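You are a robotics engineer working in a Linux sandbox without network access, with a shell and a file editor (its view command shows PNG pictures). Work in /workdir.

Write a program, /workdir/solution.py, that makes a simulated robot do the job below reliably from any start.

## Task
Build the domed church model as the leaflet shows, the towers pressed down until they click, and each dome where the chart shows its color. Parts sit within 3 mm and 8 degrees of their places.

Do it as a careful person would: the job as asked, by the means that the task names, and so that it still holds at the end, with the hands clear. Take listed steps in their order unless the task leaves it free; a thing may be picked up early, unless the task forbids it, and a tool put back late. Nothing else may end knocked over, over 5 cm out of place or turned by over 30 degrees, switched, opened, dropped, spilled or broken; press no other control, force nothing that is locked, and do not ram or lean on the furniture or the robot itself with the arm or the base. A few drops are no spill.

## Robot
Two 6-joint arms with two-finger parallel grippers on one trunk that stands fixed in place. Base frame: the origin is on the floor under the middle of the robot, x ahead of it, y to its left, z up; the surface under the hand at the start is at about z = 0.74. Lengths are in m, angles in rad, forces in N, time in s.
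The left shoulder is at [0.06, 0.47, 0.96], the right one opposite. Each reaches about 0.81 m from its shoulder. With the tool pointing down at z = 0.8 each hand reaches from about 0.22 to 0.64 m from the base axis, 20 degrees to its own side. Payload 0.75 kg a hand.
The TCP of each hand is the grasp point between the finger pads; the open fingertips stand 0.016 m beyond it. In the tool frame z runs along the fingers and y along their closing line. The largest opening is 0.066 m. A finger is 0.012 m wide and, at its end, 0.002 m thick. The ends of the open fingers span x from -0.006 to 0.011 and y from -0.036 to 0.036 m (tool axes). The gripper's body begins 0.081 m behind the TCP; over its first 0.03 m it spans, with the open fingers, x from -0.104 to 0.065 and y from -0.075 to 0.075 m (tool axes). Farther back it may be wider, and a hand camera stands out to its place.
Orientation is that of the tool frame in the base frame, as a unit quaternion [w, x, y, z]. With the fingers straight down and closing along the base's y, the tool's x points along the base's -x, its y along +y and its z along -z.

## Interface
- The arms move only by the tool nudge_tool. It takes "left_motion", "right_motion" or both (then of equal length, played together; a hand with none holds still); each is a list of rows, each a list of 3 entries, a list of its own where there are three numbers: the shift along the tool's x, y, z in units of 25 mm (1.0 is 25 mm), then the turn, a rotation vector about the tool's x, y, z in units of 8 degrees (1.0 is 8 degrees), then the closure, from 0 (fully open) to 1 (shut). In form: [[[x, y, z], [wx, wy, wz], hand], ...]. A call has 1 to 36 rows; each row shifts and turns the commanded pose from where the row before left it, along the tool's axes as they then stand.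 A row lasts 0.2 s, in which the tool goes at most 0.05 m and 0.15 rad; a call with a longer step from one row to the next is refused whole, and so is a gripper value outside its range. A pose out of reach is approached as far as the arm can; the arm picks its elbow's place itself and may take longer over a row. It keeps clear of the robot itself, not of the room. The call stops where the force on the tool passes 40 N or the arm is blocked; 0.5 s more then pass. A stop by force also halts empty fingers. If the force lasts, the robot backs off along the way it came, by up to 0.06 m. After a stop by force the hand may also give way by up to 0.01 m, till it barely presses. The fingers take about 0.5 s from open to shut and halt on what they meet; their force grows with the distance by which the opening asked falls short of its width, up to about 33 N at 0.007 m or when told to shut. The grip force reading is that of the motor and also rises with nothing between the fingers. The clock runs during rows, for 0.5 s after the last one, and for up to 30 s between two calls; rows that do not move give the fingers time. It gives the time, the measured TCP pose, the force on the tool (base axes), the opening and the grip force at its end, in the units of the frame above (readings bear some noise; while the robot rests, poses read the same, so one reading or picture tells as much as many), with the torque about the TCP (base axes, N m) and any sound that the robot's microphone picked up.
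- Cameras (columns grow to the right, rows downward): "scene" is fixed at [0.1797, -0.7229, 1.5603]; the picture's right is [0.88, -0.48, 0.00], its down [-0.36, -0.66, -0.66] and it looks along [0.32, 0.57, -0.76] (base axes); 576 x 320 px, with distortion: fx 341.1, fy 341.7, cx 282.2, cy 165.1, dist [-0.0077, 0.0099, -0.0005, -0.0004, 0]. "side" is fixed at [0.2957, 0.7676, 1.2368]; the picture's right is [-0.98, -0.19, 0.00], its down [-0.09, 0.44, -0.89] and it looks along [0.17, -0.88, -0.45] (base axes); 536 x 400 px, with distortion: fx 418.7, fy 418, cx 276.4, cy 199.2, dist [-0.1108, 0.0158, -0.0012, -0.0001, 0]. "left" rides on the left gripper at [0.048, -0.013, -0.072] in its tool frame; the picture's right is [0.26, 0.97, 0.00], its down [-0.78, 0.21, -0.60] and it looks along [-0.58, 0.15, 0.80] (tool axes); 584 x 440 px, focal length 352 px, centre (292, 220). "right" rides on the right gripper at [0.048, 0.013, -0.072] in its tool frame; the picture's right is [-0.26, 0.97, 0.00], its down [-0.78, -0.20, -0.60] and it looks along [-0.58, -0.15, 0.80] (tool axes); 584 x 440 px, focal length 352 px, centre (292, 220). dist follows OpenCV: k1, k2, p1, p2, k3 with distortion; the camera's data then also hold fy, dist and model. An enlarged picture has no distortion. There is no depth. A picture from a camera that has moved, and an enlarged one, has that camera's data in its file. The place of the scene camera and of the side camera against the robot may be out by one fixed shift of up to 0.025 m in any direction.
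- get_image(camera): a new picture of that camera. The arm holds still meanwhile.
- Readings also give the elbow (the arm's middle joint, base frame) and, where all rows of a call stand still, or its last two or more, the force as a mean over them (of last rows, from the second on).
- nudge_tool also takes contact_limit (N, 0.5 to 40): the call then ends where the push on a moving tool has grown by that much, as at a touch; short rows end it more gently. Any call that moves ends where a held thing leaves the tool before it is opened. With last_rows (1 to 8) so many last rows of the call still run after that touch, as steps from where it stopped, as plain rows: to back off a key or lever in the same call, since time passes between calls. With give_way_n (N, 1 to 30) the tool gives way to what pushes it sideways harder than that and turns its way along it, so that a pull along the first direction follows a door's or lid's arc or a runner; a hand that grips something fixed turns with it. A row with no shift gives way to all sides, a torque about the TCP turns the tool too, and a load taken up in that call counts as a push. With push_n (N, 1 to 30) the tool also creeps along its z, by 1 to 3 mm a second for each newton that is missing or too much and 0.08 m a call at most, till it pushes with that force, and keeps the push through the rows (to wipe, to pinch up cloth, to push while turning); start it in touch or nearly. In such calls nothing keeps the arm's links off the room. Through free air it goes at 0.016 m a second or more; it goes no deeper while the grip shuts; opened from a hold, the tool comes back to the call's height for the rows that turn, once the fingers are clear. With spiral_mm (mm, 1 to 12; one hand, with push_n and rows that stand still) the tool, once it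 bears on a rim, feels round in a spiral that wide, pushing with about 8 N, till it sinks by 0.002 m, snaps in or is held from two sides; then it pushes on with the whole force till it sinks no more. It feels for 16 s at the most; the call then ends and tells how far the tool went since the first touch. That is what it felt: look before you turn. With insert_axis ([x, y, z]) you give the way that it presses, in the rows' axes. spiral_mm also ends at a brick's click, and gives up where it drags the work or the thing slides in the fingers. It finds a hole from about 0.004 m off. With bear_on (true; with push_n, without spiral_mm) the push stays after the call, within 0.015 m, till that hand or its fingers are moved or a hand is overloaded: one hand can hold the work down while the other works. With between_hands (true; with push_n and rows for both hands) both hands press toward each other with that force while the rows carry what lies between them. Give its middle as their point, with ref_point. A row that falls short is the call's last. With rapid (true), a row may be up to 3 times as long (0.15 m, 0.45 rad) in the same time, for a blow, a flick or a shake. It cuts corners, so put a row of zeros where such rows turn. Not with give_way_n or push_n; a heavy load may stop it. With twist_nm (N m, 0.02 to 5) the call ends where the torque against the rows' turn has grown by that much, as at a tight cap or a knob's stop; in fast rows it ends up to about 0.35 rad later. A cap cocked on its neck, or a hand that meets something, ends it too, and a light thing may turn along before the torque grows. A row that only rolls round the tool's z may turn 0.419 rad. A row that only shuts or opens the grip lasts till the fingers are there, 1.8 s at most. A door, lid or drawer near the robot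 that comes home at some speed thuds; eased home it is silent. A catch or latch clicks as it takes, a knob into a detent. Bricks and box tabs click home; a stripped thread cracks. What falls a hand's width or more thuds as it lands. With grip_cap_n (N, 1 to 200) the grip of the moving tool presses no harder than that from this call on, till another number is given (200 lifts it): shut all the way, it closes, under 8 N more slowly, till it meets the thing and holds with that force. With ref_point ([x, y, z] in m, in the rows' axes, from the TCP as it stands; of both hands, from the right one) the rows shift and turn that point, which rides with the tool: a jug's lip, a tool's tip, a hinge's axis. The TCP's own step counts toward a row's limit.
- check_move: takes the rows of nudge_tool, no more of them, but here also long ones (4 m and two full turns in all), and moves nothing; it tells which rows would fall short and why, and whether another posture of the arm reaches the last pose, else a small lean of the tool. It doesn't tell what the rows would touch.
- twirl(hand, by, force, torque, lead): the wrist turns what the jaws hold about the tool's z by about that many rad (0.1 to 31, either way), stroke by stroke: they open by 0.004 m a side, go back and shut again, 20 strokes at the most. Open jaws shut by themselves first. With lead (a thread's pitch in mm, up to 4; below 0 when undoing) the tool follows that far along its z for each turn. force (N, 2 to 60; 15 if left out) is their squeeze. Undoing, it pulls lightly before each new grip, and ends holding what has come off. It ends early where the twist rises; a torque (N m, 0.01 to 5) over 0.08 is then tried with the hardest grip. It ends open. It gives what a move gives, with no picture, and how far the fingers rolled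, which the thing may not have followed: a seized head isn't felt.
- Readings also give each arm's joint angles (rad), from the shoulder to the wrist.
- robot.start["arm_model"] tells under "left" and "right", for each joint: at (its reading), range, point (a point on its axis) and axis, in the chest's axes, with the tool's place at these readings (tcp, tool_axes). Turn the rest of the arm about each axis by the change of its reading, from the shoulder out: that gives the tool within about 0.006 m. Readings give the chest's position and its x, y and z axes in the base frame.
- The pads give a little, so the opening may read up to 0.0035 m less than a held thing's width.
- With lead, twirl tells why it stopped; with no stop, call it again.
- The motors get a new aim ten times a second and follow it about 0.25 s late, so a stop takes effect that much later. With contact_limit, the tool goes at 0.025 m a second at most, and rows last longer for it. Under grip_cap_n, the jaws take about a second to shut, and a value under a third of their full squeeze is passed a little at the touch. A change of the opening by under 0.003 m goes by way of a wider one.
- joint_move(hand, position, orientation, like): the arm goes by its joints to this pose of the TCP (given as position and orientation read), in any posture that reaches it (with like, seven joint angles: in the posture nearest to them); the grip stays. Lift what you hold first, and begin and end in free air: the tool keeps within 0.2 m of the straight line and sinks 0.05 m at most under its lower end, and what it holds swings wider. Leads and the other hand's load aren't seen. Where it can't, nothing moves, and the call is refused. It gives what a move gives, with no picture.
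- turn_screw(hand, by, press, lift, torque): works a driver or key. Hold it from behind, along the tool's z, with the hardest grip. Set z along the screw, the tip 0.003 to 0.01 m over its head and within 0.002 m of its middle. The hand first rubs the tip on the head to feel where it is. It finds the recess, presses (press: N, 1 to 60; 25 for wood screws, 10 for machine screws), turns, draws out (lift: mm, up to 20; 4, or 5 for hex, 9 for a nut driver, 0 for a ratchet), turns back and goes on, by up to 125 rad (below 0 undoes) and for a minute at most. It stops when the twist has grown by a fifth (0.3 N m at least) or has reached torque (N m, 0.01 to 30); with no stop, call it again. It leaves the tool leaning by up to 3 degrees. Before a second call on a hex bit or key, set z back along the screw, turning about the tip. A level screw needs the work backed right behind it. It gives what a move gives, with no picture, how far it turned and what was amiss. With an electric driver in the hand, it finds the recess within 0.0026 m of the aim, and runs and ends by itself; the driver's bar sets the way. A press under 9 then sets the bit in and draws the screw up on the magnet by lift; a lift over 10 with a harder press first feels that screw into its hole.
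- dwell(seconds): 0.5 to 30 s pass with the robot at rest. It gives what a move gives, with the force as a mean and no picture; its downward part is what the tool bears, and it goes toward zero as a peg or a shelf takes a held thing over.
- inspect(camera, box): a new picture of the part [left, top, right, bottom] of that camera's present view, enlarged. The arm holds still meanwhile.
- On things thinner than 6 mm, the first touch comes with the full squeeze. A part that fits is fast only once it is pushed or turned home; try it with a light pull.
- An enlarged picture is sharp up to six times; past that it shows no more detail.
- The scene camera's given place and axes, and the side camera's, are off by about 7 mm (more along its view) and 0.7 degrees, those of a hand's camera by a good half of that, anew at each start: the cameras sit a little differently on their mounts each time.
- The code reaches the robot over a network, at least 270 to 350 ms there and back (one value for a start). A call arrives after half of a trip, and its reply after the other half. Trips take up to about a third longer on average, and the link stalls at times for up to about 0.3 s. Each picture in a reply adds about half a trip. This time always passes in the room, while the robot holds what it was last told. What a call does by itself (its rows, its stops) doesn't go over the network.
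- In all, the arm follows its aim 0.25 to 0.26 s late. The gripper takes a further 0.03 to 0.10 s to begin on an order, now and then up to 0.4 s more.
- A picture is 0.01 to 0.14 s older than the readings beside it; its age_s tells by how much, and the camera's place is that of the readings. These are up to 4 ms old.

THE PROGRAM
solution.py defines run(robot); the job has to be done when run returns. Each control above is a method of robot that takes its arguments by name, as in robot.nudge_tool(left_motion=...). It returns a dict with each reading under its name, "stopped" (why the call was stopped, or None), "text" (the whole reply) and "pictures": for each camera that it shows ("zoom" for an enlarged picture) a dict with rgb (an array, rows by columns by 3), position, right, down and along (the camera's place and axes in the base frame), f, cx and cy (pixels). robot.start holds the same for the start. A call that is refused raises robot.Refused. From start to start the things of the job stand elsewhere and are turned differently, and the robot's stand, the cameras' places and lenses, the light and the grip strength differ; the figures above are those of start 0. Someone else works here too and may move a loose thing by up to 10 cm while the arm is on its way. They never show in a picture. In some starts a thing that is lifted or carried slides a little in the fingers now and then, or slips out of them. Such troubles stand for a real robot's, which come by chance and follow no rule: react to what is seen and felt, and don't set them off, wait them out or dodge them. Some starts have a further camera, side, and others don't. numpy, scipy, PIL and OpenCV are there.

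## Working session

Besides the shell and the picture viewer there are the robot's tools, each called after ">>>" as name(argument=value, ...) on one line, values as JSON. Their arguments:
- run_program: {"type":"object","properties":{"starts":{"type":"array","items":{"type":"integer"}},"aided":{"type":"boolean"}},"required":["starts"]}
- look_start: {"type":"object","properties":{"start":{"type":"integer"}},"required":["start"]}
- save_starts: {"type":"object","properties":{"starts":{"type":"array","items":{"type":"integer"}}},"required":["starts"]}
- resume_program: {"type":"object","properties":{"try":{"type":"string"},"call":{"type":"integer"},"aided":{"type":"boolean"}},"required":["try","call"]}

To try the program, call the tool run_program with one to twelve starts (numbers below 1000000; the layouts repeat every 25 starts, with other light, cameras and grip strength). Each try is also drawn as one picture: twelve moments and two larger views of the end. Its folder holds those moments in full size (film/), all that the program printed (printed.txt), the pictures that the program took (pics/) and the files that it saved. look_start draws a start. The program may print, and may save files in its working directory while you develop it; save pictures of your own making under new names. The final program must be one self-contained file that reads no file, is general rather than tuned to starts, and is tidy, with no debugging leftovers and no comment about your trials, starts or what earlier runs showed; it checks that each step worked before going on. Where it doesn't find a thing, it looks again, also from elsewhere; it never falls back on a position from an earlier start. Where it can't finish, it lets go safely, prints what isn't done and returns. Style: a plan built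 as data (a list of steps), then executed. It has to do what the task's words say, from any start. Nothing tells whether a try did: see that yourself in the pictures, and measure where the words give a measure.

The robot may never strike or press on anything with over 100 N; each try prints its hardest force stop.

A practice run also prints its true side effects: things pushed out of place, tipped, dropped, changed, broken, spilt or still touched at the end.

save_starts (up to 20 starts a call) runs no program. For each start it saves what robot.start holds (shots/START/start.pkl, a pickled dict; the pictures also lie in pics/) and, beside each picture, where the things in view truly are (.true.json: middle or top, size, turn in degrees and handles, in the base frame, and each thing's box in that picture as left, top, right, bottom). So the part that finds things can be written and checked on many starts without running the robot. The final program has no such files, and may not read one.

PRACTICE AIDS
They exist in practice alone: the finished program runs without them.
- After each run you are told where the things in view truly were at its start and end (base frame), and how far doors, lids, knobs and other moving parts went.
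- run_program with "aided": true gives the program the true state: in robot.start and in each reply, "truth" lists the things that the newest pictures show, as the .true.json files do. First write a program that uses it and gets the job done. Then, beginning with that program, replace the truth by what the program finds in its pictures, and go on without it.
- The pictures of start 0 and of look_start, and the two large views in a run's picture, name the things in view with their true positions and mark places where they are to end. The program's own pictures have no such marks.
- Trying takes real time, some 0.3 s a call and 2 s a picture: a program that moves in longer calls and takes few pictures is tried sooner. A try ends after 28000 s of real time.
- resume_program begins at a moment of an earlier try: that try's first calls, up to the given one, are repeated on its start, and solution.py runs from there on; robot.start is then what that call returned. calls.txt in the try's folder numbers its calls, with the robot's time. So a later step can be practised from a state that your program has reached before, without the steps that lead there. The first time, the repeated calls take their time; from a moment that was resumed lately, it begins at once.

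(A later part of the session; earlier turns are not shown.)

```bash
cd /workdir; cat src/50_arm.py src/60_survey.py
```

```text
# ---------------------------------------------------------------------------
# Moving an arm and looking through its camera
# ---------------------------------------------------------------------------

FULL_OPENING = 0.066
SLACK = np.array([2.0, 14.0, 7.0, 4.0, 5.0, 3.0]) * 0.001  # half of each joint's dead band (rad)
STIFFNESS = np.array([70.0, 480.0, 240.0, 90.0, 90.0, 90.0])  # N m / rad


class Trouble(Exception):
    """A step has not gone as planned."""


def pointing(heading, lean):
    """The fingers down, then leaning towards the heading; the camera is on the near side."""
    return rot(UP * heading) @ rot([0, -lean, 0]) @ FINGERS_DOWN


def azimuth(hand, point):
    return np.arctan2(*(point - SHOULDER[hand])[1::-1])


def eased(joints, step):
    """Points along a chain of joint vectors, at most `step` apart, slow at both ends."""
    joints = np.array(joints)
    gaps = np.abs(np.diff(joints, axis=0)) * (1, 1, 0.7, 0.4, 0.5, 0.3)
    along = np.r_[0, np.cumsum(np.linalg.norm(gaps, axis=1))]
    count = int(1.5 * along[-1] / step) + 1
    share = np.arange(1, count + 1) / count
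    return np.array([np.interp(along[-1] * share ** 2 * (3 - 2 * share), along, angles)
                     for angles in joints.T]).T


def table_colour(rgb, lens, frame, expected, widths):
    """The commonest colour near the expected one, where the table should be."""
    pixels = np.stack(np.meshgrid(*(np.arange(0, size, 4) for size in lens.size)), -1)
    rays = lens.rays(pixels) @ frame[:3, :3].T
    spots = frame[:3, 3] + rays * (TABLE_Z - frame[2, 3]) / np.minimum(rays[..., 2:], -1e-3)
    colours = rgb[::4, ::4][(np.abs(spots[..., :2] - (0.48, -0.05)) < (0.2, 0.6)).all(-1)] + 1.0
    colours = colours[colours[:, 1] > 0.55 * expected[1]]
    tints, tint = np.log(colours[:, ::2] / colours[:, 1:2]), np.log(expected[::2] / expected[1])
    for width in widths:
        alike = np.abs(tints - tint).max(1) < width
        if alike.sum() < 300:
            return expected
        tint = np.median(tints[alike], 0)
    return np.median(colours[alike], 0)


def lens_of(picture):
    height, width = picture["rgb"].shape[:2]
    return Lens(picture["f"], picture["cx"] - 0.5, picture["cy"] - 0.5, width, height)


class Arm:
    """One arm. Poses are those of the jaws in the room, as far as the calibration knows."""

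    def __init__(self, robot, hand, calibration):
        self.robot, self.hand, self.calibration = robot, hand, calibration
        self.reply, self.closure, self.heard = robot.start, 0.0, []
        picture = robot.start["pictures"][hand]
        self.white = table_colour(picture["rgb"], lens_of(picture), read_camera(picture),
                                  TABLE_RGB, (0.12, 0.07, 0.04, 0.03))
        self.take_aim_from_reading()

    def take_aim_from_reading(self):
        self.aim = read_tool(self.reply, self.hand)
        self.lead = np.array([0, 0.7, 0, 0, 0, 0]) * SLACK

    def joints(self):
        return joints_for(self.hand, read_tool(self.reply, self.hand))

    def tool(self):
        return self.calibration.true_tool(self.hand, self.joints())

    def opening(self):
        return self.reply[self.hand + "_width"]

    def joints_for(self, tool):
        joints = self.calibration.joints_for(self.hand, self.calibration.within_reach(self.hand, tool))
        if leeway(joints) < -0.06:
            raise Trouble("a pose is out of the arm's reach")
        return joints

    def rows_to(self, aim):
        """Rows that move the aim there, in the robot's own steps of 0.1 mm and 0.01 degrees."""
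        twist = twist_between(self.aim, aim)
        count = int(max(np.linalg.norm(twist[:3]) / 0.047, np.linalg.norm(twist[3:]) / 0.145)) + 1
        for left in range(count, 0, -1):
            shift, turn = twist_between(self.aim, aim).reshape(2, 3) @ self.aim[:3, :3] / left
            shift, turn = shift.round(4), (turn / DEG).round(2)
            yield [(shift / 0.025).tolist(), (turn / 8).tolist(), self.closure]
            self.aim = self.aim @ pose(shift, rot(turn * DEG))

    def play(self, rows, rest, **options):
        rows = rows + [[[0, 0, 0], [0, 0, 0], self.closure]] * rest
        for first in range(0, len(rows), 36):
            self.reply = self.robot.nudge_tool(**{self.hand + "_motion": rows[first:first + 36]}, **options)
            self.heard += re.findall("[a-z]+", str(self.reply.get("heard", "")))
            if self.reply["stopped"]:
                self.take_aim_from_reading()
                raise Trouble(self.reply["stopped"])

    def turn_joints(self, steps, rest=1):
        """Turns the joints by these steps, leading each by its dead band."""
        rows, aim = [], joints_for(self.hand, self.aim)
        for step in steps:
            lead = np.clip(self.lead + 4 * step, -SLACK, SLACK)
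            aim = np.clip(aim + step + lead - self.lead, JOINT_LOW - 0.06, JOINT_HIGH + 0.03)
            self.lead = lead
            rows += self.rows_to(forward(self.hand, aim)[0])
        self.play(rows, rest)

    def follow(self, path, step=0.07):
        """Goes through a chain of joint vectors."""
        here = self.joints()
        self.turn_joints(np.diff([here, *eased([here, *path], step)], axis=0), rest=2)

    def slide(self, target, step=0.02):
        """Goes straight to the pose."""
        here = self.tool()
        twist = twist_between(here, target)
        count = int(np.linalg.norm(twist[:3]) / 0.01) + 1
        self.follow([self.joints_for(nudged(here, twist * (k + 1) / count)) for k in range(count)], step)

    def descend(self, point, goal, beyond):
        """Steers a point of the tool down to the goal, and `beyond` it unless the hand bears on something.

        The joints stick and slip, so it goes in small steps, each with a small correction.
        """
        axes, friction = rot(UP * azimuth(self.hand, goal)), 1.0
        careful = 2.4 * np.linalg.norm((goal - SHOULDER[self.hand])[:2]) ** 2 / STIFFNESS[1]
        for _ in range(60):
            out, across, height = (carry(self.tool(), point) - goal) @ axes
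            push = self.reply[self.hand + "_ft_force"][2]
            if height > 3 * MM:
                friction = np.clip(push, friction, 6)
            if height < -beyond or push > friction + 3.5:
                return
            step = np.array([0.3 * out, 0.7 * across * (abs(across) > 0.35 * MM), 2 * MM])
            if height < 3 * MM:
                step[2] = min(step[2], careful)
            if height < -MM:
                step[:2] = 0
            elif np.hypot(out, across) > 0.9 * MM + abs(height) / 4:
                step[2] /= 3
            self.play(list(self.rows_to(within_length(self.hand, shifted(self.aim, -axes @ step)))), 1)

    def trail(self):
        """How far the aims lie from the readings, and the lead, with the joints at ease."""
        return joints_for(self.hand, self.aim) - self.joints() - 0.4 * self.lead, 0.6 * self.lead

    def press(self, force):
        """Bears down on what the hand touches with so many newtons more."""
        self.turn_joints([-force * self.calibration.jacobian(self.hand, self.joints())[2] / STIFFNESS / 3] * 3, 2)

    def relax(self, trail):
        """Takes the load off again: the aims trail as they did in free air."""
        aim, (gap, self.lead) = joints_for(self.hand, self.aim), trail
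        path = np.linspace(aim, self.joints() + gap, 4)[1:]
        self.play([row for joints in path for row in self.rows_to(forward(self.hand, joints)[0])], 1)

    def clicked(self):
        """Whether a part has been heard to snap home, and not to pop out again."""
        return [sound for sound in self.heard if sound in ("snap", "pop")][-1:] == ["snap"]

    def set_opening(self, opening, rest=4):
        self.closure = float(np.clip(1 - opening / FULL_OPENING, 0, 1))
        self.play([], rest)

    def view_of(self, picture):
        mount, lens = self.calibration.mount[self.hand], lens_of(picture)
        white = table_colour(picture["rgb"], lens, self.tool() @ mount, self.white, (0.03,))
        fingers = finger_solids(self.opening()), inverse(mount)
        view = View((picture["rgb"] / white).astype(np.float32), lens, self.tool() @ mount, [fingers])
        view.hand, view.joints, view.bare = self.hand, self.joints(), bare_table(view)
        return view

    def look(self):
        return self.view_of(self.robot.get_image(camera=self.hand)["pictures"][self.hand])


# ---------------------------------------------------------------------------
# Finding the base, and calibrating the arms on it
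# ---------------------------------------------------------------------------

CELL = 0.004
MAP_XS, MAP_YS = np.arange(0.1, 1.0, CELL), np.arange(-0.85, 0.75, CELL)
ALONE = np.eye(4)


def map_points(z):
    x, y = np.meshgrid(MAP_XS, MAP_YS, indexing="ij")
    return np.stack([x, y, np.full_like(x, z)], -1)


def fit_in_room(view, group, frame, covariance, others=(), **options):
    """View.fit for a pose, its covariance and the other things given in the room's axes."""
    camera = inverse(view.frame)
    axes = turned_axes(camera[:3, :3])
    return view.fit(group, camera @ frame, axes @ covariance @ axes.T, view.in_axes(others), **options)


def find_jaws(views, covariance):
    """The fingers' pose in the camera's axes; they alone stay put from view to view."""
    steady = np.percentile([view.colour for view in views], 80, axis=0).astype(np.float32)
    solids, frame = views[0].foreground[0]
    covariance = lever(frame[:3, 3]) @ covariance @ lever(frame[:3, 3]).T
    return View(steady, views[0].lens, views[0].frame).fit(
        [(solids, ALONE)], frame, covariance, levels=(8, 8, 4, 2, 1, 1))


def find_deck(view):
    """How well, and where, the base's green deck shows in the view, up to quarter turns."""
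    colour, seen = view.sample(view.colour, map_points(TABLE_Z + DECK_TOP * MM)[25:190, 80:330])
    red, green, blue = np.moveaxis(colour, -1, 0)
    deck = (red < 0.74 * green) & (blue < 1.15 * green) & (blue > 0.75 * green)
    votes = np.float32(seen * (2 * deck - 1))
    offsets = np.stack(np.meshgrid(*[np.arange(-42, 43) * CELL] * 2, indexing="ij"), -1)
    best = 0, None
    for yaw in np.arange(0, 90, 5) * DEG:
        size = np.abs(offsets @ rot(UP * yaw)[:2, :2]).max(-1)
        inside, around = size < 0.094, (size > 0.1) & (size < 0.12)
        match = cv2.filter2D(votes, -1, (inside / inside.sum() - around / around.sum()) / 2,
                             borderType=cv2.BORDER_CONSTANT)
        i, j = np.unravel_index(match.argmax(), match.shape)
        if match[i, j] > best[0]:
            best = match[i, j], upright([MAP_XS[25 + i], MAP_YS[80 + j], TABLE_Z], yaw)
    return best


def base_under(deck, yaw):
    return upright(deck[:3, 3], yaw) @ pose(np.r_[-DECK_MIDDLE * MM, 0])


def bare_table(view):
    """1 where the picture shows the empty table, also in shadow."""
    red, green, blue = np.moveaxis(cv2.GaussianBlur(view.colour, (0, 0), 1.0) + 0.01, -1, 0)
    bare = (np.abs(red / green - 1) < 0.06) & (np.abs(blue / green - 0.985) < 0.065) & (green > 0.5)
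    return np.float32(cv2.morphologyEx(np.uint8(bare), cv2.MORPH_OPEN, np.ones((3, 3))))


def occupancy(views, heights):
    """The share of the views that see something other than the table through each cell."""
    shares = []
    for z in heights:
        points = map_points(TABLE_Z + z)
        samples = [view.sample(view.bare, points) for view in views]
        shares.append(sum((1 - bare) * seen for bare, seen in samples)
                      / (sum(seen * 1.0 for _, seen in samples) + 0.3))
    return np.float32(np.mean(shares, 0))


def over_base(base, points, margin):
    return (np.abs(carry(inverse(base), points)[..., :2]) < np.array([127.5, 116.5]) * MM + margin).all(-1)


def small_things(views, base):
    """The spots on the table at which something of a part's size stands."""
    filled = occupancy(views, (0.014, 0.022, 0.03))
    bulk = cv2.morphologyEx(filled, cv2.MORPH_OPEN, np.ones((15, 15)))
    bumps = cv2.GaussianBlur(filled - bulk, (0, 0), 2.2)
    points = map_points(TABLE_Z)
    peaks = ((bumps == cv2.dilate(bumps, np.ones((11, 11)))) & (bumps > 0.25)
             & (cv2.GaussianBlur(filled, (0, 0), 1) > 0.62)
             & ~over_base(base, points, 0.012) & (np.abs(points[..., 0] - 0.5) < 0.28))
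    return points[peaks]


def in_sight(view, spot, height):
    return view.sample(view.bare, spot + np.array([[[0, 0, 0], [0, 0, height]]]))[1].all()


def unlikeness(view, kind, frame, others=(), play=2):
    """How much of the kind's look the picture fails to show within `play` pixels of this pose.

    It is 0 for a perfect match, and about 1 where the picture shows only the other things.
    """
    part, others = view.in_axes([(kind.solids, frame)]), view.in_axes(others)
    factor = 2 if part[0][1][2, 3] > 0.2 else 4
    sketch = view.sketch(factor, part, others, 4 + play)
    if sketch is None:
        return 1.0
    lens, low, drawing = sketch
    seen = view.level(factor)[1][low[1]:low[1] + lens.size[1], low[0]:low[0] + lens.size[0]]
    drawn, inner = features(drawing.colour, 1.2), np.s_[play:-play, play:-play]
    empty = features(draw(lens, others, view.frame[2, :3]).colour, 1.2) if others else CHANNELS.sum(1)
    near = cv2.dilate(np.uint8(drawing.owner == 0), np.ones((5, 5))) * (drawing.owner <= len(others))
    mask = near[inner][..., None] * np.float32([0.6, 1, 1])
    misfit = cv2.matchTemplate(cv2.GaussianBlur(seen, (0, 0), 0.9), drawn[inner], cv2.TM_SQDIFF, mask=mask)
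    return (misfit.min() + 0.01) / ((((drawn - empty)[inner] * mask) ** 2).sum() + 0.01)


def table_limits(views, base):
    """The x of the table's near edge and, for each y of the map, the x at which an easel begins."""
    points, filled = map_points(TABLE_Z), occupancy(views, (0.002,)) > 0.55
    edge = MAP_XS[(filled[:, np.abs(MAP_YS) < 0.35].mean(1) > 0.5) & (MAP_XS < 0.3)].max(initial=0.22)
    filled = np.uint8(filled & ~over_base(base, points, 0.008))
    bulky = cv2.morphologyEx(filled, cv2.MORPH_OPEN, np.ones((16, 16))) > 0
    next_table = maximum_filter1d(filled[(MAP_XS > 0.33) & (MAP_XS < 0.6)].mean(0) > 0.85, 13)
    foot = np.where(bulky & ~next_table & (points[..., 0] > 0.6), points[..., 0], 1.0).min(0)
    return edge, maximum_filter1d(minimum_filter1d(foot, 27), 21)


def find_base(views):
    """Fits of the base, as (view, fit) pairs, in the views that show its deck."""
    decks = sorted(((*find_deck(view), view) for view in views), key=lambda deck: -deck[0])
    decks = [(deck, view) for match, deck, view in decks if match > 0.55]
    turns = []
    for quarter in range(4):
        fits = []
        for deck, view in decks:
            yaw = yaw_of(decks[0][0]) + quarter * np.pi / 2
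            guess = base_under(deck, yaw + wrap(yaw_of(deck) - yaw, np.pi / 2))
            fits.append((view, fit_in_room(view, [(BASE, ALONE)], guess, spread(15 * MM, 3 * DEG),
                                           levels=(4, 4, 2, 1))))
        turns.append(fits)
    best = max(turns, key=lambda fits: sum(fit.score for _, fit in fits))
    return [(view, fit) for view, fit in best if fit.score > 0.35]


def on_table(frame):
    return upright(np.r_[frame[:2, 3], TABLE_Z], yaw_of(frame))


def is_lying(frame):
    return tilt_of(frame) > 45 * DEG


def lying_at(kind, spot, heading):
    """The pose of a part on its side, with its bulk over the spot and its top towards the heading."""
    rotation = rot(UP * heading) @ rot([0, (90 - kind.slant) * DEG, 0])
    rise = kind.grip_width / 2 - rotation[2, 2] * kind.grip_height
    return pose(spot + (UP * rise - rotation[:, 2] * (1, 1, 0) * 0.45 * kind.height) * MM, rotation)


def fit_part(view, kind, frame, others=(), doubt=5 * MM):
    """Fits a part that stands or lies near this pose."""
    levels = (4, 2, 1) if (inverse(view.frame) @ frame)[2, 3] < 0.22 else (2, 2, 1)
    pivot, tilt = lever(-frame[:3, 2] * kind.grip_height * MM), (5 if is_lying(frame) else 0.6) * DEG
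    covariance = pivot @ spread([doubt, doubt, 2 * MM], [tilt, tilt, 10 * DEG]) @ pivot.T
    turns = (0, 15, -15) if kind.sided and not is_lying(frame) else (0,)
    return max((fit_in_room(view, [(kind.solids, ALONE)], frame @ upright(np.zeros(3), turn * DEG),
                            covariance, others, levels=levels) for turn in turns), key=lambda fit: fit.score)


def nearest_views(views, spot, count=5):
    views = [view for view in views if in_sight(view, spot, 0.06)]
    return sorted(views, key=lambda view: np.linalg.norm(view.frame[:3, 3] - spot))[:count]


def is_there(views, name, frame, others):
    """Whether the views show the part at this pose; so too if none of them could."""
    looks = [unlikeness(view, KINDS[name], frame, others) for view in nearest_views(views, frame[:3, 3])]
    return np.median(looks or 0) < 0.75


def likeliest_pose(views, name, spot, fallen):
    """The unlikeness and pose with which the part best explains the thing at the spot."""
    kind, views = KINDS[name], nearest_views(views, spot)

    def rated(frame, views, play):
        return np.median([unlikeness(view, kind, frame, play=play) for view in views] or 1), frame

    options = [rated(pose(spot), views, 4 if fallen else 2)]
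    if fallen:
        rough = [rated(lying_at(kind, spot, heading * DEG), views[:3], 4) for heading in range(0, 360, 20)]
        options += [rated(frame, views, 4) for _, frame in sorted(rough, key=lambda pair: pair[0])[:3]]
    return min(options, key=lambda pair: pair[0])


def find_parts(views, spots, names, fallen=False, clutter=()):
    """Gives each of the named parts the spot that looks most like it; also the spots left over."""
    looks = {name: [likeliest_pose(views, name, spot, fallen) for spot in spots] for name in set(names)}
    costs = np.full((len(names), len(spots) + len(names)), 0.5)
    for column, spot in enumerate(spots):
        known = any(np.linalg.norm(spot - other) < 0.02 for other in clutter)
        costs[:, column] = [looks[name][column][0] * (1 + known) for name in names]
    columns = linear_sum_assignment(np.log(costs))[1]
    return ([(name, looks[name][column][1]) for name, column in zip(names, columns) if column < len(spots)],
            [spot for column, spot in enumerate(spots) if column not in columns])


def measure_part(views, name, frame):
    """The pose of a part on the table that is near this one, and its (view, fit) pairs."""
    kind = KINDS[name]
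    fits = [(view, fit_part(view, kind, frame)) for view in nearest_views(views, frame[:3, 3])]
    fits = [(view, fit) for view, fit in fits if fit.score > 0.25]
    if not fits:
        return frame, []
    frames, weights = np.array([view.frame @ fit.frame for view, fit in fits]), [fit.score ** 2 for _, fit in fits]
    if is_lying(frame):
        middle = np.median([carry(frame, UP * 0.45 * kind.height * MM) for frame in frames], 0)
        return lying_at(kind, np.r_[middle[:2], TABLE_Z], np.arctan2(*(weights @ frames[:, :3, 2])[1::-1])), fits
    yaw = np.angle(weights @ np.exp(8j * np.array([yaw_of(frame) for frame in frames]))) / 8
    return on_table(upright(np.median(frames[:, :3, 3], 0), yaw)), fits
```

```bash
cd /workdir; cat src/65_scene.py src/70_moves.py
```

```text
# ---------------------------------------------------------------------------
# The plan, and what stands where
# ---------------------------------------------------------------------------

Step = namedtuple("Step", "kind site peg")  # the site in the base's axes, and its peg's height (mm)


def on_deck(kind, column, row, *below):
    """Columns run from left to right and rows from the steps to the back, as on the chart."""
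    x, y = DECK_MIDDLE + PEG_PITCH * np.array([column, row])
    return Step(kind, (x, y, DECK_TOP + sum(KINDS[name].seat for name in below)), 9 if below else 12)


# The leaflet's stages; the order within a stage is free.
PLAN = [
    [on_deck("short tower", column, row) for column, row in ((-1, -1), (1, -1), (-1, 1), (1, 1))],
    [on_deck("tall tower", column, row) for column, row in ((0, -1), (-1, 0), (1, 0), (0, 1))],
    [on_deck("central tower", 0, 0)],
    [on_deck("purple dome", -1, -1, "short tower"), on_deck("pink dome", 1, -1, "short tower"),
     on_deck("yellow dome", -1, 1, "short tower"), on_deck("teal dome", 1, 1, "short tower")],
    [on_deck("orange dome", 0, -1, "tall tower"), on_deck("green dome", -1, 0, "tall tower"),
     on_deck("blue dome", 1, 0, "tall tower"), on_deck("red dome", 0, 1, "tall tower")],
    [on_deck("tent spire", 0, 0, "central tower")],
    [Step("tree", (*TREE_SPOT, PLAZA_TOP), 12), on_deck("gold dome", 0, 0, "central tower", "tent spire")],
]
STEPS = [step for stage in PLAN for step in stage]

Part = namedtuple("Part", "kind frame")


def site_in_base(step):
    return upright(np.array(step.site) * MM, np.pi / 8)


class Scene(namedtuple("Scene", "base built loose clutter table_edge easel_foot")):
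    """The base's pose, the steps done, the loose parts, and what else is on the table."""

    def site(self, step):
        return self.base @ site_in_base(step)

    def model(self):
        return [(BASE, ALONE)] + [(KINDS[step.kind].solids, site_in_base(step)) for step in self.built]

    def things(self):
        return ([(solids, self.base @ place) for solids, place in self.model()]
                + [(KINDS[part.kind].solids, part.frame) for part in self.loose])

    def without(self, part):
        return self._replace(loose=tuple(other for other in self.loose if other is not part))

    def with_part(self, part):
        return self._replace(loose=self.loose + (part,))

    def with_steps(self, steps):
        return self._replace(built=self.built + tuple(steps))

    def without_step(self, step):
        return self._replace(built=tuple(other for other in self.built if other != step))

    def columns(self):
        """Upright cylinders (x, y, top, radius) that hold everything but the base and the easels."""
        columns = [(x, y, TABLE_Z + 0.055, 0.028) for x, y, _ in self.clutter]
        columns += [(*self.site(step)[:3, 3] + UP * step.peg * MM, 0.008)
                    for step in STEPS if step.peg == 12 and step not in self.built]
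        for name, frame in list(self.loose) + [(step.kind, self.site(step)) for step in self.built]:
            kind, tilt = KINDS[name], tilt_of(frame)
            shoulder = kind.seat or kind.height - 12
            levels = [(shoulder, kind.radius), (kind.height, 6)]
            if tilt > 10 * DEG:
                levels += [(shoulder * share, kind.radius) for share in (0, 0.33, 0.67)]
            columns += [(*carry(frame, UP * z * MM) + UP * radius * MM * np.sin(tilt), radius * MM)
                        for z, radius in levels]
        return np.array(columns)

    def distance(self, points):
        """How far points are from the table, all that is on it, and the robot's stand (m)."""
        x, y, z = np.moveaxis(np.float32(points), -1, 0)
        foot = self.easel_foot[np.clip((y - MAP_YS[0]) / CELL, 0, len(MAP_YS) - 1).astype(int)]
        nearest = np.minimum(z - TABLE_Z, np.maximum(0.9 * (foot - x) + 0.38 * (z - TABLE_Z), z - 1.02))
        own_stand = np.hypot(np.maximum(x - 0.1, 0), np.maximum(z - 0.75, 0)) - 0.105
        nearest, within = np.minimum(nearest, own_stand), carry(inverse(self.base), points)
        for middle, half, top in ((0, (127.5, 116.5), PLAZA_TOP), (DECK_MIDDLE, 97, DECK_TOP),
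                                  ((DECK_MIDDLE[0], -100), (26, 12), 31)):
            beside = (np.abs(within[..., :2] / MM - middle) - half).max(-1) * MM
            nearest = np.minimum(nearest, np.maximum(beside, within[..., 2] - top * MM))
        for cx, cy, top, radius in self.columns():
            low = (z < top + 0.03) & (np.abs(x - cx) < 0.055)
            beside = np.hypot(x[low] - cx, y[low] - cy) - radius
            nearest[low] = np.minimum(nearest[low], np.maximum(beside, z[low] - top))
        return nearest


def base_in(views, scene):
    """The base's pose: near where it was if the views bear that out, else wherever its deck shows."""
    near = nearest_views(views, scene.base[:3, 3], 6)
    fits = [(view, fit_in_room(view, scene.model(), scene.base, spread(6 * MM, 2 * DEG))) for view in near]
    if np.median([fit.score for _, fit in fits]) < 0.35:
        fits = find_base(views)
    if not fits:
        raise Trouble("the base is not in sight")
    twists = [twist_between(scene.base, view.frame @ fit.frame) for view, fit in fits]
    return on_table(nudged(scene.base, np.median(twists, 0)))


def revised(scene, views, first):
    """The scene as the views show it now: what is gone is struck out, and looked for on the table."""
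    if not first:
        scene = scene._replace(base=base_in(views, scene))
    for step in scene.built:
        if not is_there(views, step.kind, scene.site(step), scene.without_step(step).things()):
            scene = scene.without_step(step)
    for part in scene.loose:
        if not is_there(views, *part, scene.without(part).things()):
            scene = scene.without(part)
    missing = Counter(step.kind for step in STEPS if step not in scene.built)
    missing -= Counter(part.kind for part in scene.loose)
    for view in views:
        view.hide([] if first else scene.things())
    spots = [spot for spot in small_things(views, scene.base)
             if all(np.linalg.norm(spot - part.frame[:3, 3]) > 0.025 for part in scene.loose)]
    found, others = find_parts(views, spots, list(missing.elements()), not first, scene.clutter)
    found = tuple(Part(name, measure_part(views, name, frame)[0]) for name, frame in found)
    return scene._replace(loose=scene.loose + found, clutter=[spot for spot in others if spot[0] > 0.3])


# ---------------------------------------------------------------------------
# Choosing grips and ways
# ---------------------------------------------------------------------------

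LEANS = np.r_[-45, -40, -20:56:5, 80, 95] * DEG  # the steepest ones serve for parts that have fallen over
FINGER_ROOM = 0.014  # how much wider than a part the fingers open
DETOUR = 1.0  # what it costs to set a part down and take it anew

Hold = namedtuple("Hold", "hand take put cost")  # take, put: the tool's pose in the part's axes


def lattice(xs, ys, zs):
    return list(itertools.product(*(np.linspace(low, high, int((high - low) / 19) + 2)
                                    for low, high in (xs, ys, zs))))


def hand_spheres(hand, opening):
    """Spheres (x, y, z, radius) in the tool's axes that outline the hand."""
    body = (lattice((-20, 18), (-75, 75), (-95, -77)) + lattice((-38, 25), (-33, 33), (-125, -107))
            + lattice((-120, -66), (-22, 22), (-113, -95))
            + lattice((41, 65), np.array([-12, 12]) - 15 * SIDE[hand], (-94, -70)))
    edges = [solid.corners[:4] * (1 - share) + solid.corners[4:] * share
             for solid in finger_solids(opening) for share in (0, 0.1, 0.2, 0.35, 0.5, 0.65, 0.8, 1, 1.1)]
    fingers = np.vstack([np.vstack([corners, corners[1::2].mean(0)]) for corners in edges])
    wrist = [(0, 0, z, 42) for z in (-160, -190, -220)]
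    return np.vstack([np.c_[body, np.full(len(body), 4)], np.c_[fingers, np.zeros(len(fingers))], wrist]) * MM


def part_spheres(kind, held):
    """Spheres in the tool's axes that outline a part held at this pose."""
    points = [np.vstack([ring(kind.radius * 0.8, z), UP * z]) for z in np.linspace(0, kind.height * 0.7, 3)]
    return np.c_[carry(held, np.vstack(points) * MM), np.full(27, 0.002)]


def clearance(scene, tools, joints, spheres):
    """For each tool pose, the least distance of the hand and the forearm from the scene."""
    points = spheres[:, :3] @ tools[:, :3, :3].swapaxes(1, 2) + tools[:, None, :3, 3]
    back = -arm_direction(joints[:, 0], joints[:, 1] + joints[:, 2])
    wrist = tools[:, :3, 3] - tools[:, :3, 2] * WRIST_TO_TCP
    forearm = wrist[:, None] + back[:, None] * np.arange(0.03, 0.25, 0.03)[:, None]
    radii = np.r_[spheres[:, 3], np.full(forearm.shape[1], 0.036)]
    return (scene.distance(np.concatenate([points, forearm], 1)) - radii).min(1)


def grip_opening(kind):
    return kind.grip_width * MM + FINGER_ROOM


def grip(kind, heading, lean):
    """The tool's pose in the part's axes."""
    rotation = pointing(heading, lean)
    pad = np.array([3, 0, 14 if kind.sided else 10]) * MM
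    return pose(UP * kind.grip_height * MM - rotation @ pad, rotation)


@functools.cache
def grips(name):
    kind = KINDS[name]
    headings = np.arange(0, 360, 45 if kind.sided else 15) * DEG
    return np.array([[grip(kind, heading, lean) for heading in headings] for lean in LEANS])


class Planner:
    def __init__(self, calibration):
        self.calibration = calibration
        self.failures = []  # (hand, tool pose) of grips that have not worked

    def effort(self, scene, hand, name, tools, fitting):
        """What it costs to have the open hand at each of these poses; fitting a part asks more."""
        above = tools + np.outer(np.r_[UP * (0.03 if fitting else 0.012), 0], [0, 0, 0, 1])
        lean = np.arccos(np.clip(-tools[:, 2, 2], -1, 1))
        joints = self.calibration.joints_for(hand, tools)
        room = np.minimum(leeway(joints), leeway(self.calibration.joints_for(hand, above)))
        cost = np.full(len(tools), np.inf)
        good = np.flatnonzero((room > 0) & (lean < 60 * DEG) & (np.abs(tools[:, 2, 1]) < 0.3))
        tools, joints, lean, room = tools[good], joints[good], lean[good], room[good]
        gap = clearance(scene, tools, joints, hand_spheres(hand, grip_opening(KINDS[name])))
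        askew = wrap(np.arctan2(-tools[:, 0, 1], tools[:, 1, 1]) - joints[:, 0])
        cost[good] = ((lean / ((32 if fitting else 60) * DEG)) ** 2 + 0.15 * askew ** 2
                      + 0.4 * np.exp(-room / 0.08) + 0.15 * (tools[:, 2, 0] < -0.01)
                      + (0.8 if fitting else 0.3) * np.exp((JOINT_LOW[2] - joints[:, 2]) / 0.15)
                      + np.where(gap > 0.002, 4 * np.exp(-gap / 0.004), np.inf)
                      + sum((np.abs(tools - tool).max((1, 2)) < 0.1) * (np.abs(tools - tool)[:, :3, 3].max(1) < 0.015)
                            for other, tool in self.failures if other == hand))
        return cost

    def options(self, scene, name, frame, fitting=False):
        """For each hand and lean, the best grip on a part at this pose, and its cost."""
        choices = grips(name)
        costs = np.array([self.effort(scene, hand, name, (frame @ choices).reshape(-1, 4, 4), fitting)
                          for hand in HANDS]).reshape(2, *choices.shape[:2])
        return choices[np.arange(len(LEANS)), costs.argmin(2)], costs.min(2)

    @staticmethod
    def join(taking, putting):
        """The best hold that serves both for taking a part and for putting it down."""
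        total = taking[1] + putting[1]
        best = np.unravel_index(total.argmin(), total.shape)
        return Hold(HANDS[best[0]], taking[0][best], putting[0][best], total[best])

    def free_spots(self, scene, count=10):
        """Open places on the table that both hands reach, well apart from each other."""
        spots = np.array([(x, y, TABLE_Z) for x in np.arange(scene.table_edge + 0.035, 0.56, 0.01)
                          for y in np.arange(-0.25, 0.251, 0.01)])
        level = scene.columns()
        room = (np.linalg.norm(spots[:, None, :2] - level[:, :2], axis=2) - level[:, 3]).min(1)
        far = np.max([np.linalg.norm(spots - SHOULDER[hand], axis=1) for hand in HANDS], 0)
        merit = np.minimum(room, 0.06) - 0.3 * np.maximum(far - 0.6, 0)
        merit[(room < 0.028) | over_base(scene.base, spots, 0.028)] = -np.inf
        merit[over_base(scene.base, spots, 0.05)] -= 0.01
        while count and merit.max() > -np.inf:
            spot = spots[merit.argmax()]
            merit[np.linalg.norm(spots - spot, axis=1) < 0.035] = -np.inf
            count -= 1
            yield spot

    def by_way_of_table(self, scene, part, putting, later):
        """The best way to set the part down elsewhere first: total cost, hold and pose."""
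        taking = self.options(scene.without(part), *part)
        best = np.inf, None, None
        for spot in self.free_spots(scene.without(part)):
            frame = upright(spot, np.pi / 8)
            there = self.options(scene.without(part), part.kind, frame)
            again = there if later is scene else self.options(later.without(part), part.kind, frame)
            hold = self.join(taking, there)
            best = min(best, (hold.cost + self.join(again, putting).cost, hold, frame), key=lambda way: way[0])
        return best

    def next_move(self, scene, todo):
        """The part to move next, the hold, and the step or the pose on the table that it goes to."""
        putting = {step: self.options(scene, step.kind, scene.site(step), True) for step in todo}

        def urgency(step):
            crowded = scene.with_steps(other for other in todo if other is not step)
            last = self.options(crowded, step.kind, scene.site(step), True)[1].min()
            return min(last, 50) - 0.9 * min(putting[step][1].min(), 50)

        step = max(todo, key=urgency)
        alike = [other for other in todo if other.kind == step.kind]
        parts = [part for part in scene.loose if part.kind == step.kind]
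        if len(parts) < len(alike):
            raise Trouble(f"no {step.kind} is in sight")
        taking = [self.options(scene.without(part), *part) for part in parts]
        costs = [[min(self.join(take, putting[other]).cost, take[1].min() + putting[other][1].min() + DETOUR, 50)
                  for take in taking] for other in alike]
        chosen = linear_sum_assignment(costs)[1][alike.index(step)]
        part, hold = parts[chosen], self.join(taking[chosen], putting[step])
        if hold.cost > taking[chosen][1].min() + putting[step][1].min() + DETOUR:
            cost, first_hold, frame = self.by_way_of_table(scene, part, putting[step], scene)
            if cost + DETOUR < hold.cost:
                return part, first_hold, frame
        if hold.cost == np.inf:
            raise Trouble(f"no grip gets the {step.kind} to its place")
        return part, hold, step

    def way_aside(self, scene, hand, load):
        """The hold and the pose with which the part in the hand can be set down."""
        frames = np.array([upright(spot, yaw * DEG) for spot in self.free_spots(scene) for yaw in range(0, 360, 15)])
        costs = self.effort(scene, hand, load.kind, frames.reshape(-1, 4, 4) @ inverse(load.frame), False)
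        if costs.min(initial=np.inf) == np.inf:
            raise Trouble(f"there is no room to set the {load.kind} down")
        return Hold(hand, None, inverse(load.frame), costs.min()), frames[costs.argmin()]

    def ascent(self, hand, tool, height, inward):
        """Joint vectors that lift the tool to this height and then draw it in."""
        rise = max(height - tool[2, 3], 0)
        lifted = [shifted(tool, UP * z) for z in np.linspace(0, rise, int(rise / 0.015) + 2)]
        tools = [self.calibration.within_reach(hand, frame) for frame in lifted]
        tools += [self.calibration.within_reach(hand, lifted[-1], pull) for pull in np.arange(inward, 0, -0.03)[::-1]]
        return self.calibration.joints_for(hand, np.array(tools))

    def route(self, scene, hand, start, goal, spheres):
        """The lowest clear way between two tool poses: up, across and down, as joint vectors."""
        def gaps(joints):
            tools = np.array([self.calibration.true_tool(hand, angles) for angles in joints])
            return clearance(scene, tools, joints, spheres)

        best = -np.inf, None
        lowest = min(start[2, 3], goal[2, 3])
        for height, inward in itertools.product(np.arange(lowest, max(lowest, 1.13) + 0.01, 0.025), (0, 0.06, 0.12)):
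            up, down = (self.ascent(hand, tool, height, inward) for tool in (start, goal))
            if leeway(np.vstack([up, down])).min() < -0.001:
                continue
            across = np.linspace(up[-1], down[-1], int(np.abs(up[-1] - down[-1]).max() / 0.04) + 2)
            margin = min(gaps(across).min() - 0.024,
                         *(gap.min() - min(gap[0] - 0.003, 0.015) for gap in (gaps(up), gaps(down))))
            if margin > best[0]:
                best = margin, (up[1:], across[-1:], down[-2::-1])
            if margin >= 0:
                break
        if best[0] < -0.012:
            raise Trouble("there is no clear way for the hand")
        return best[1]
```

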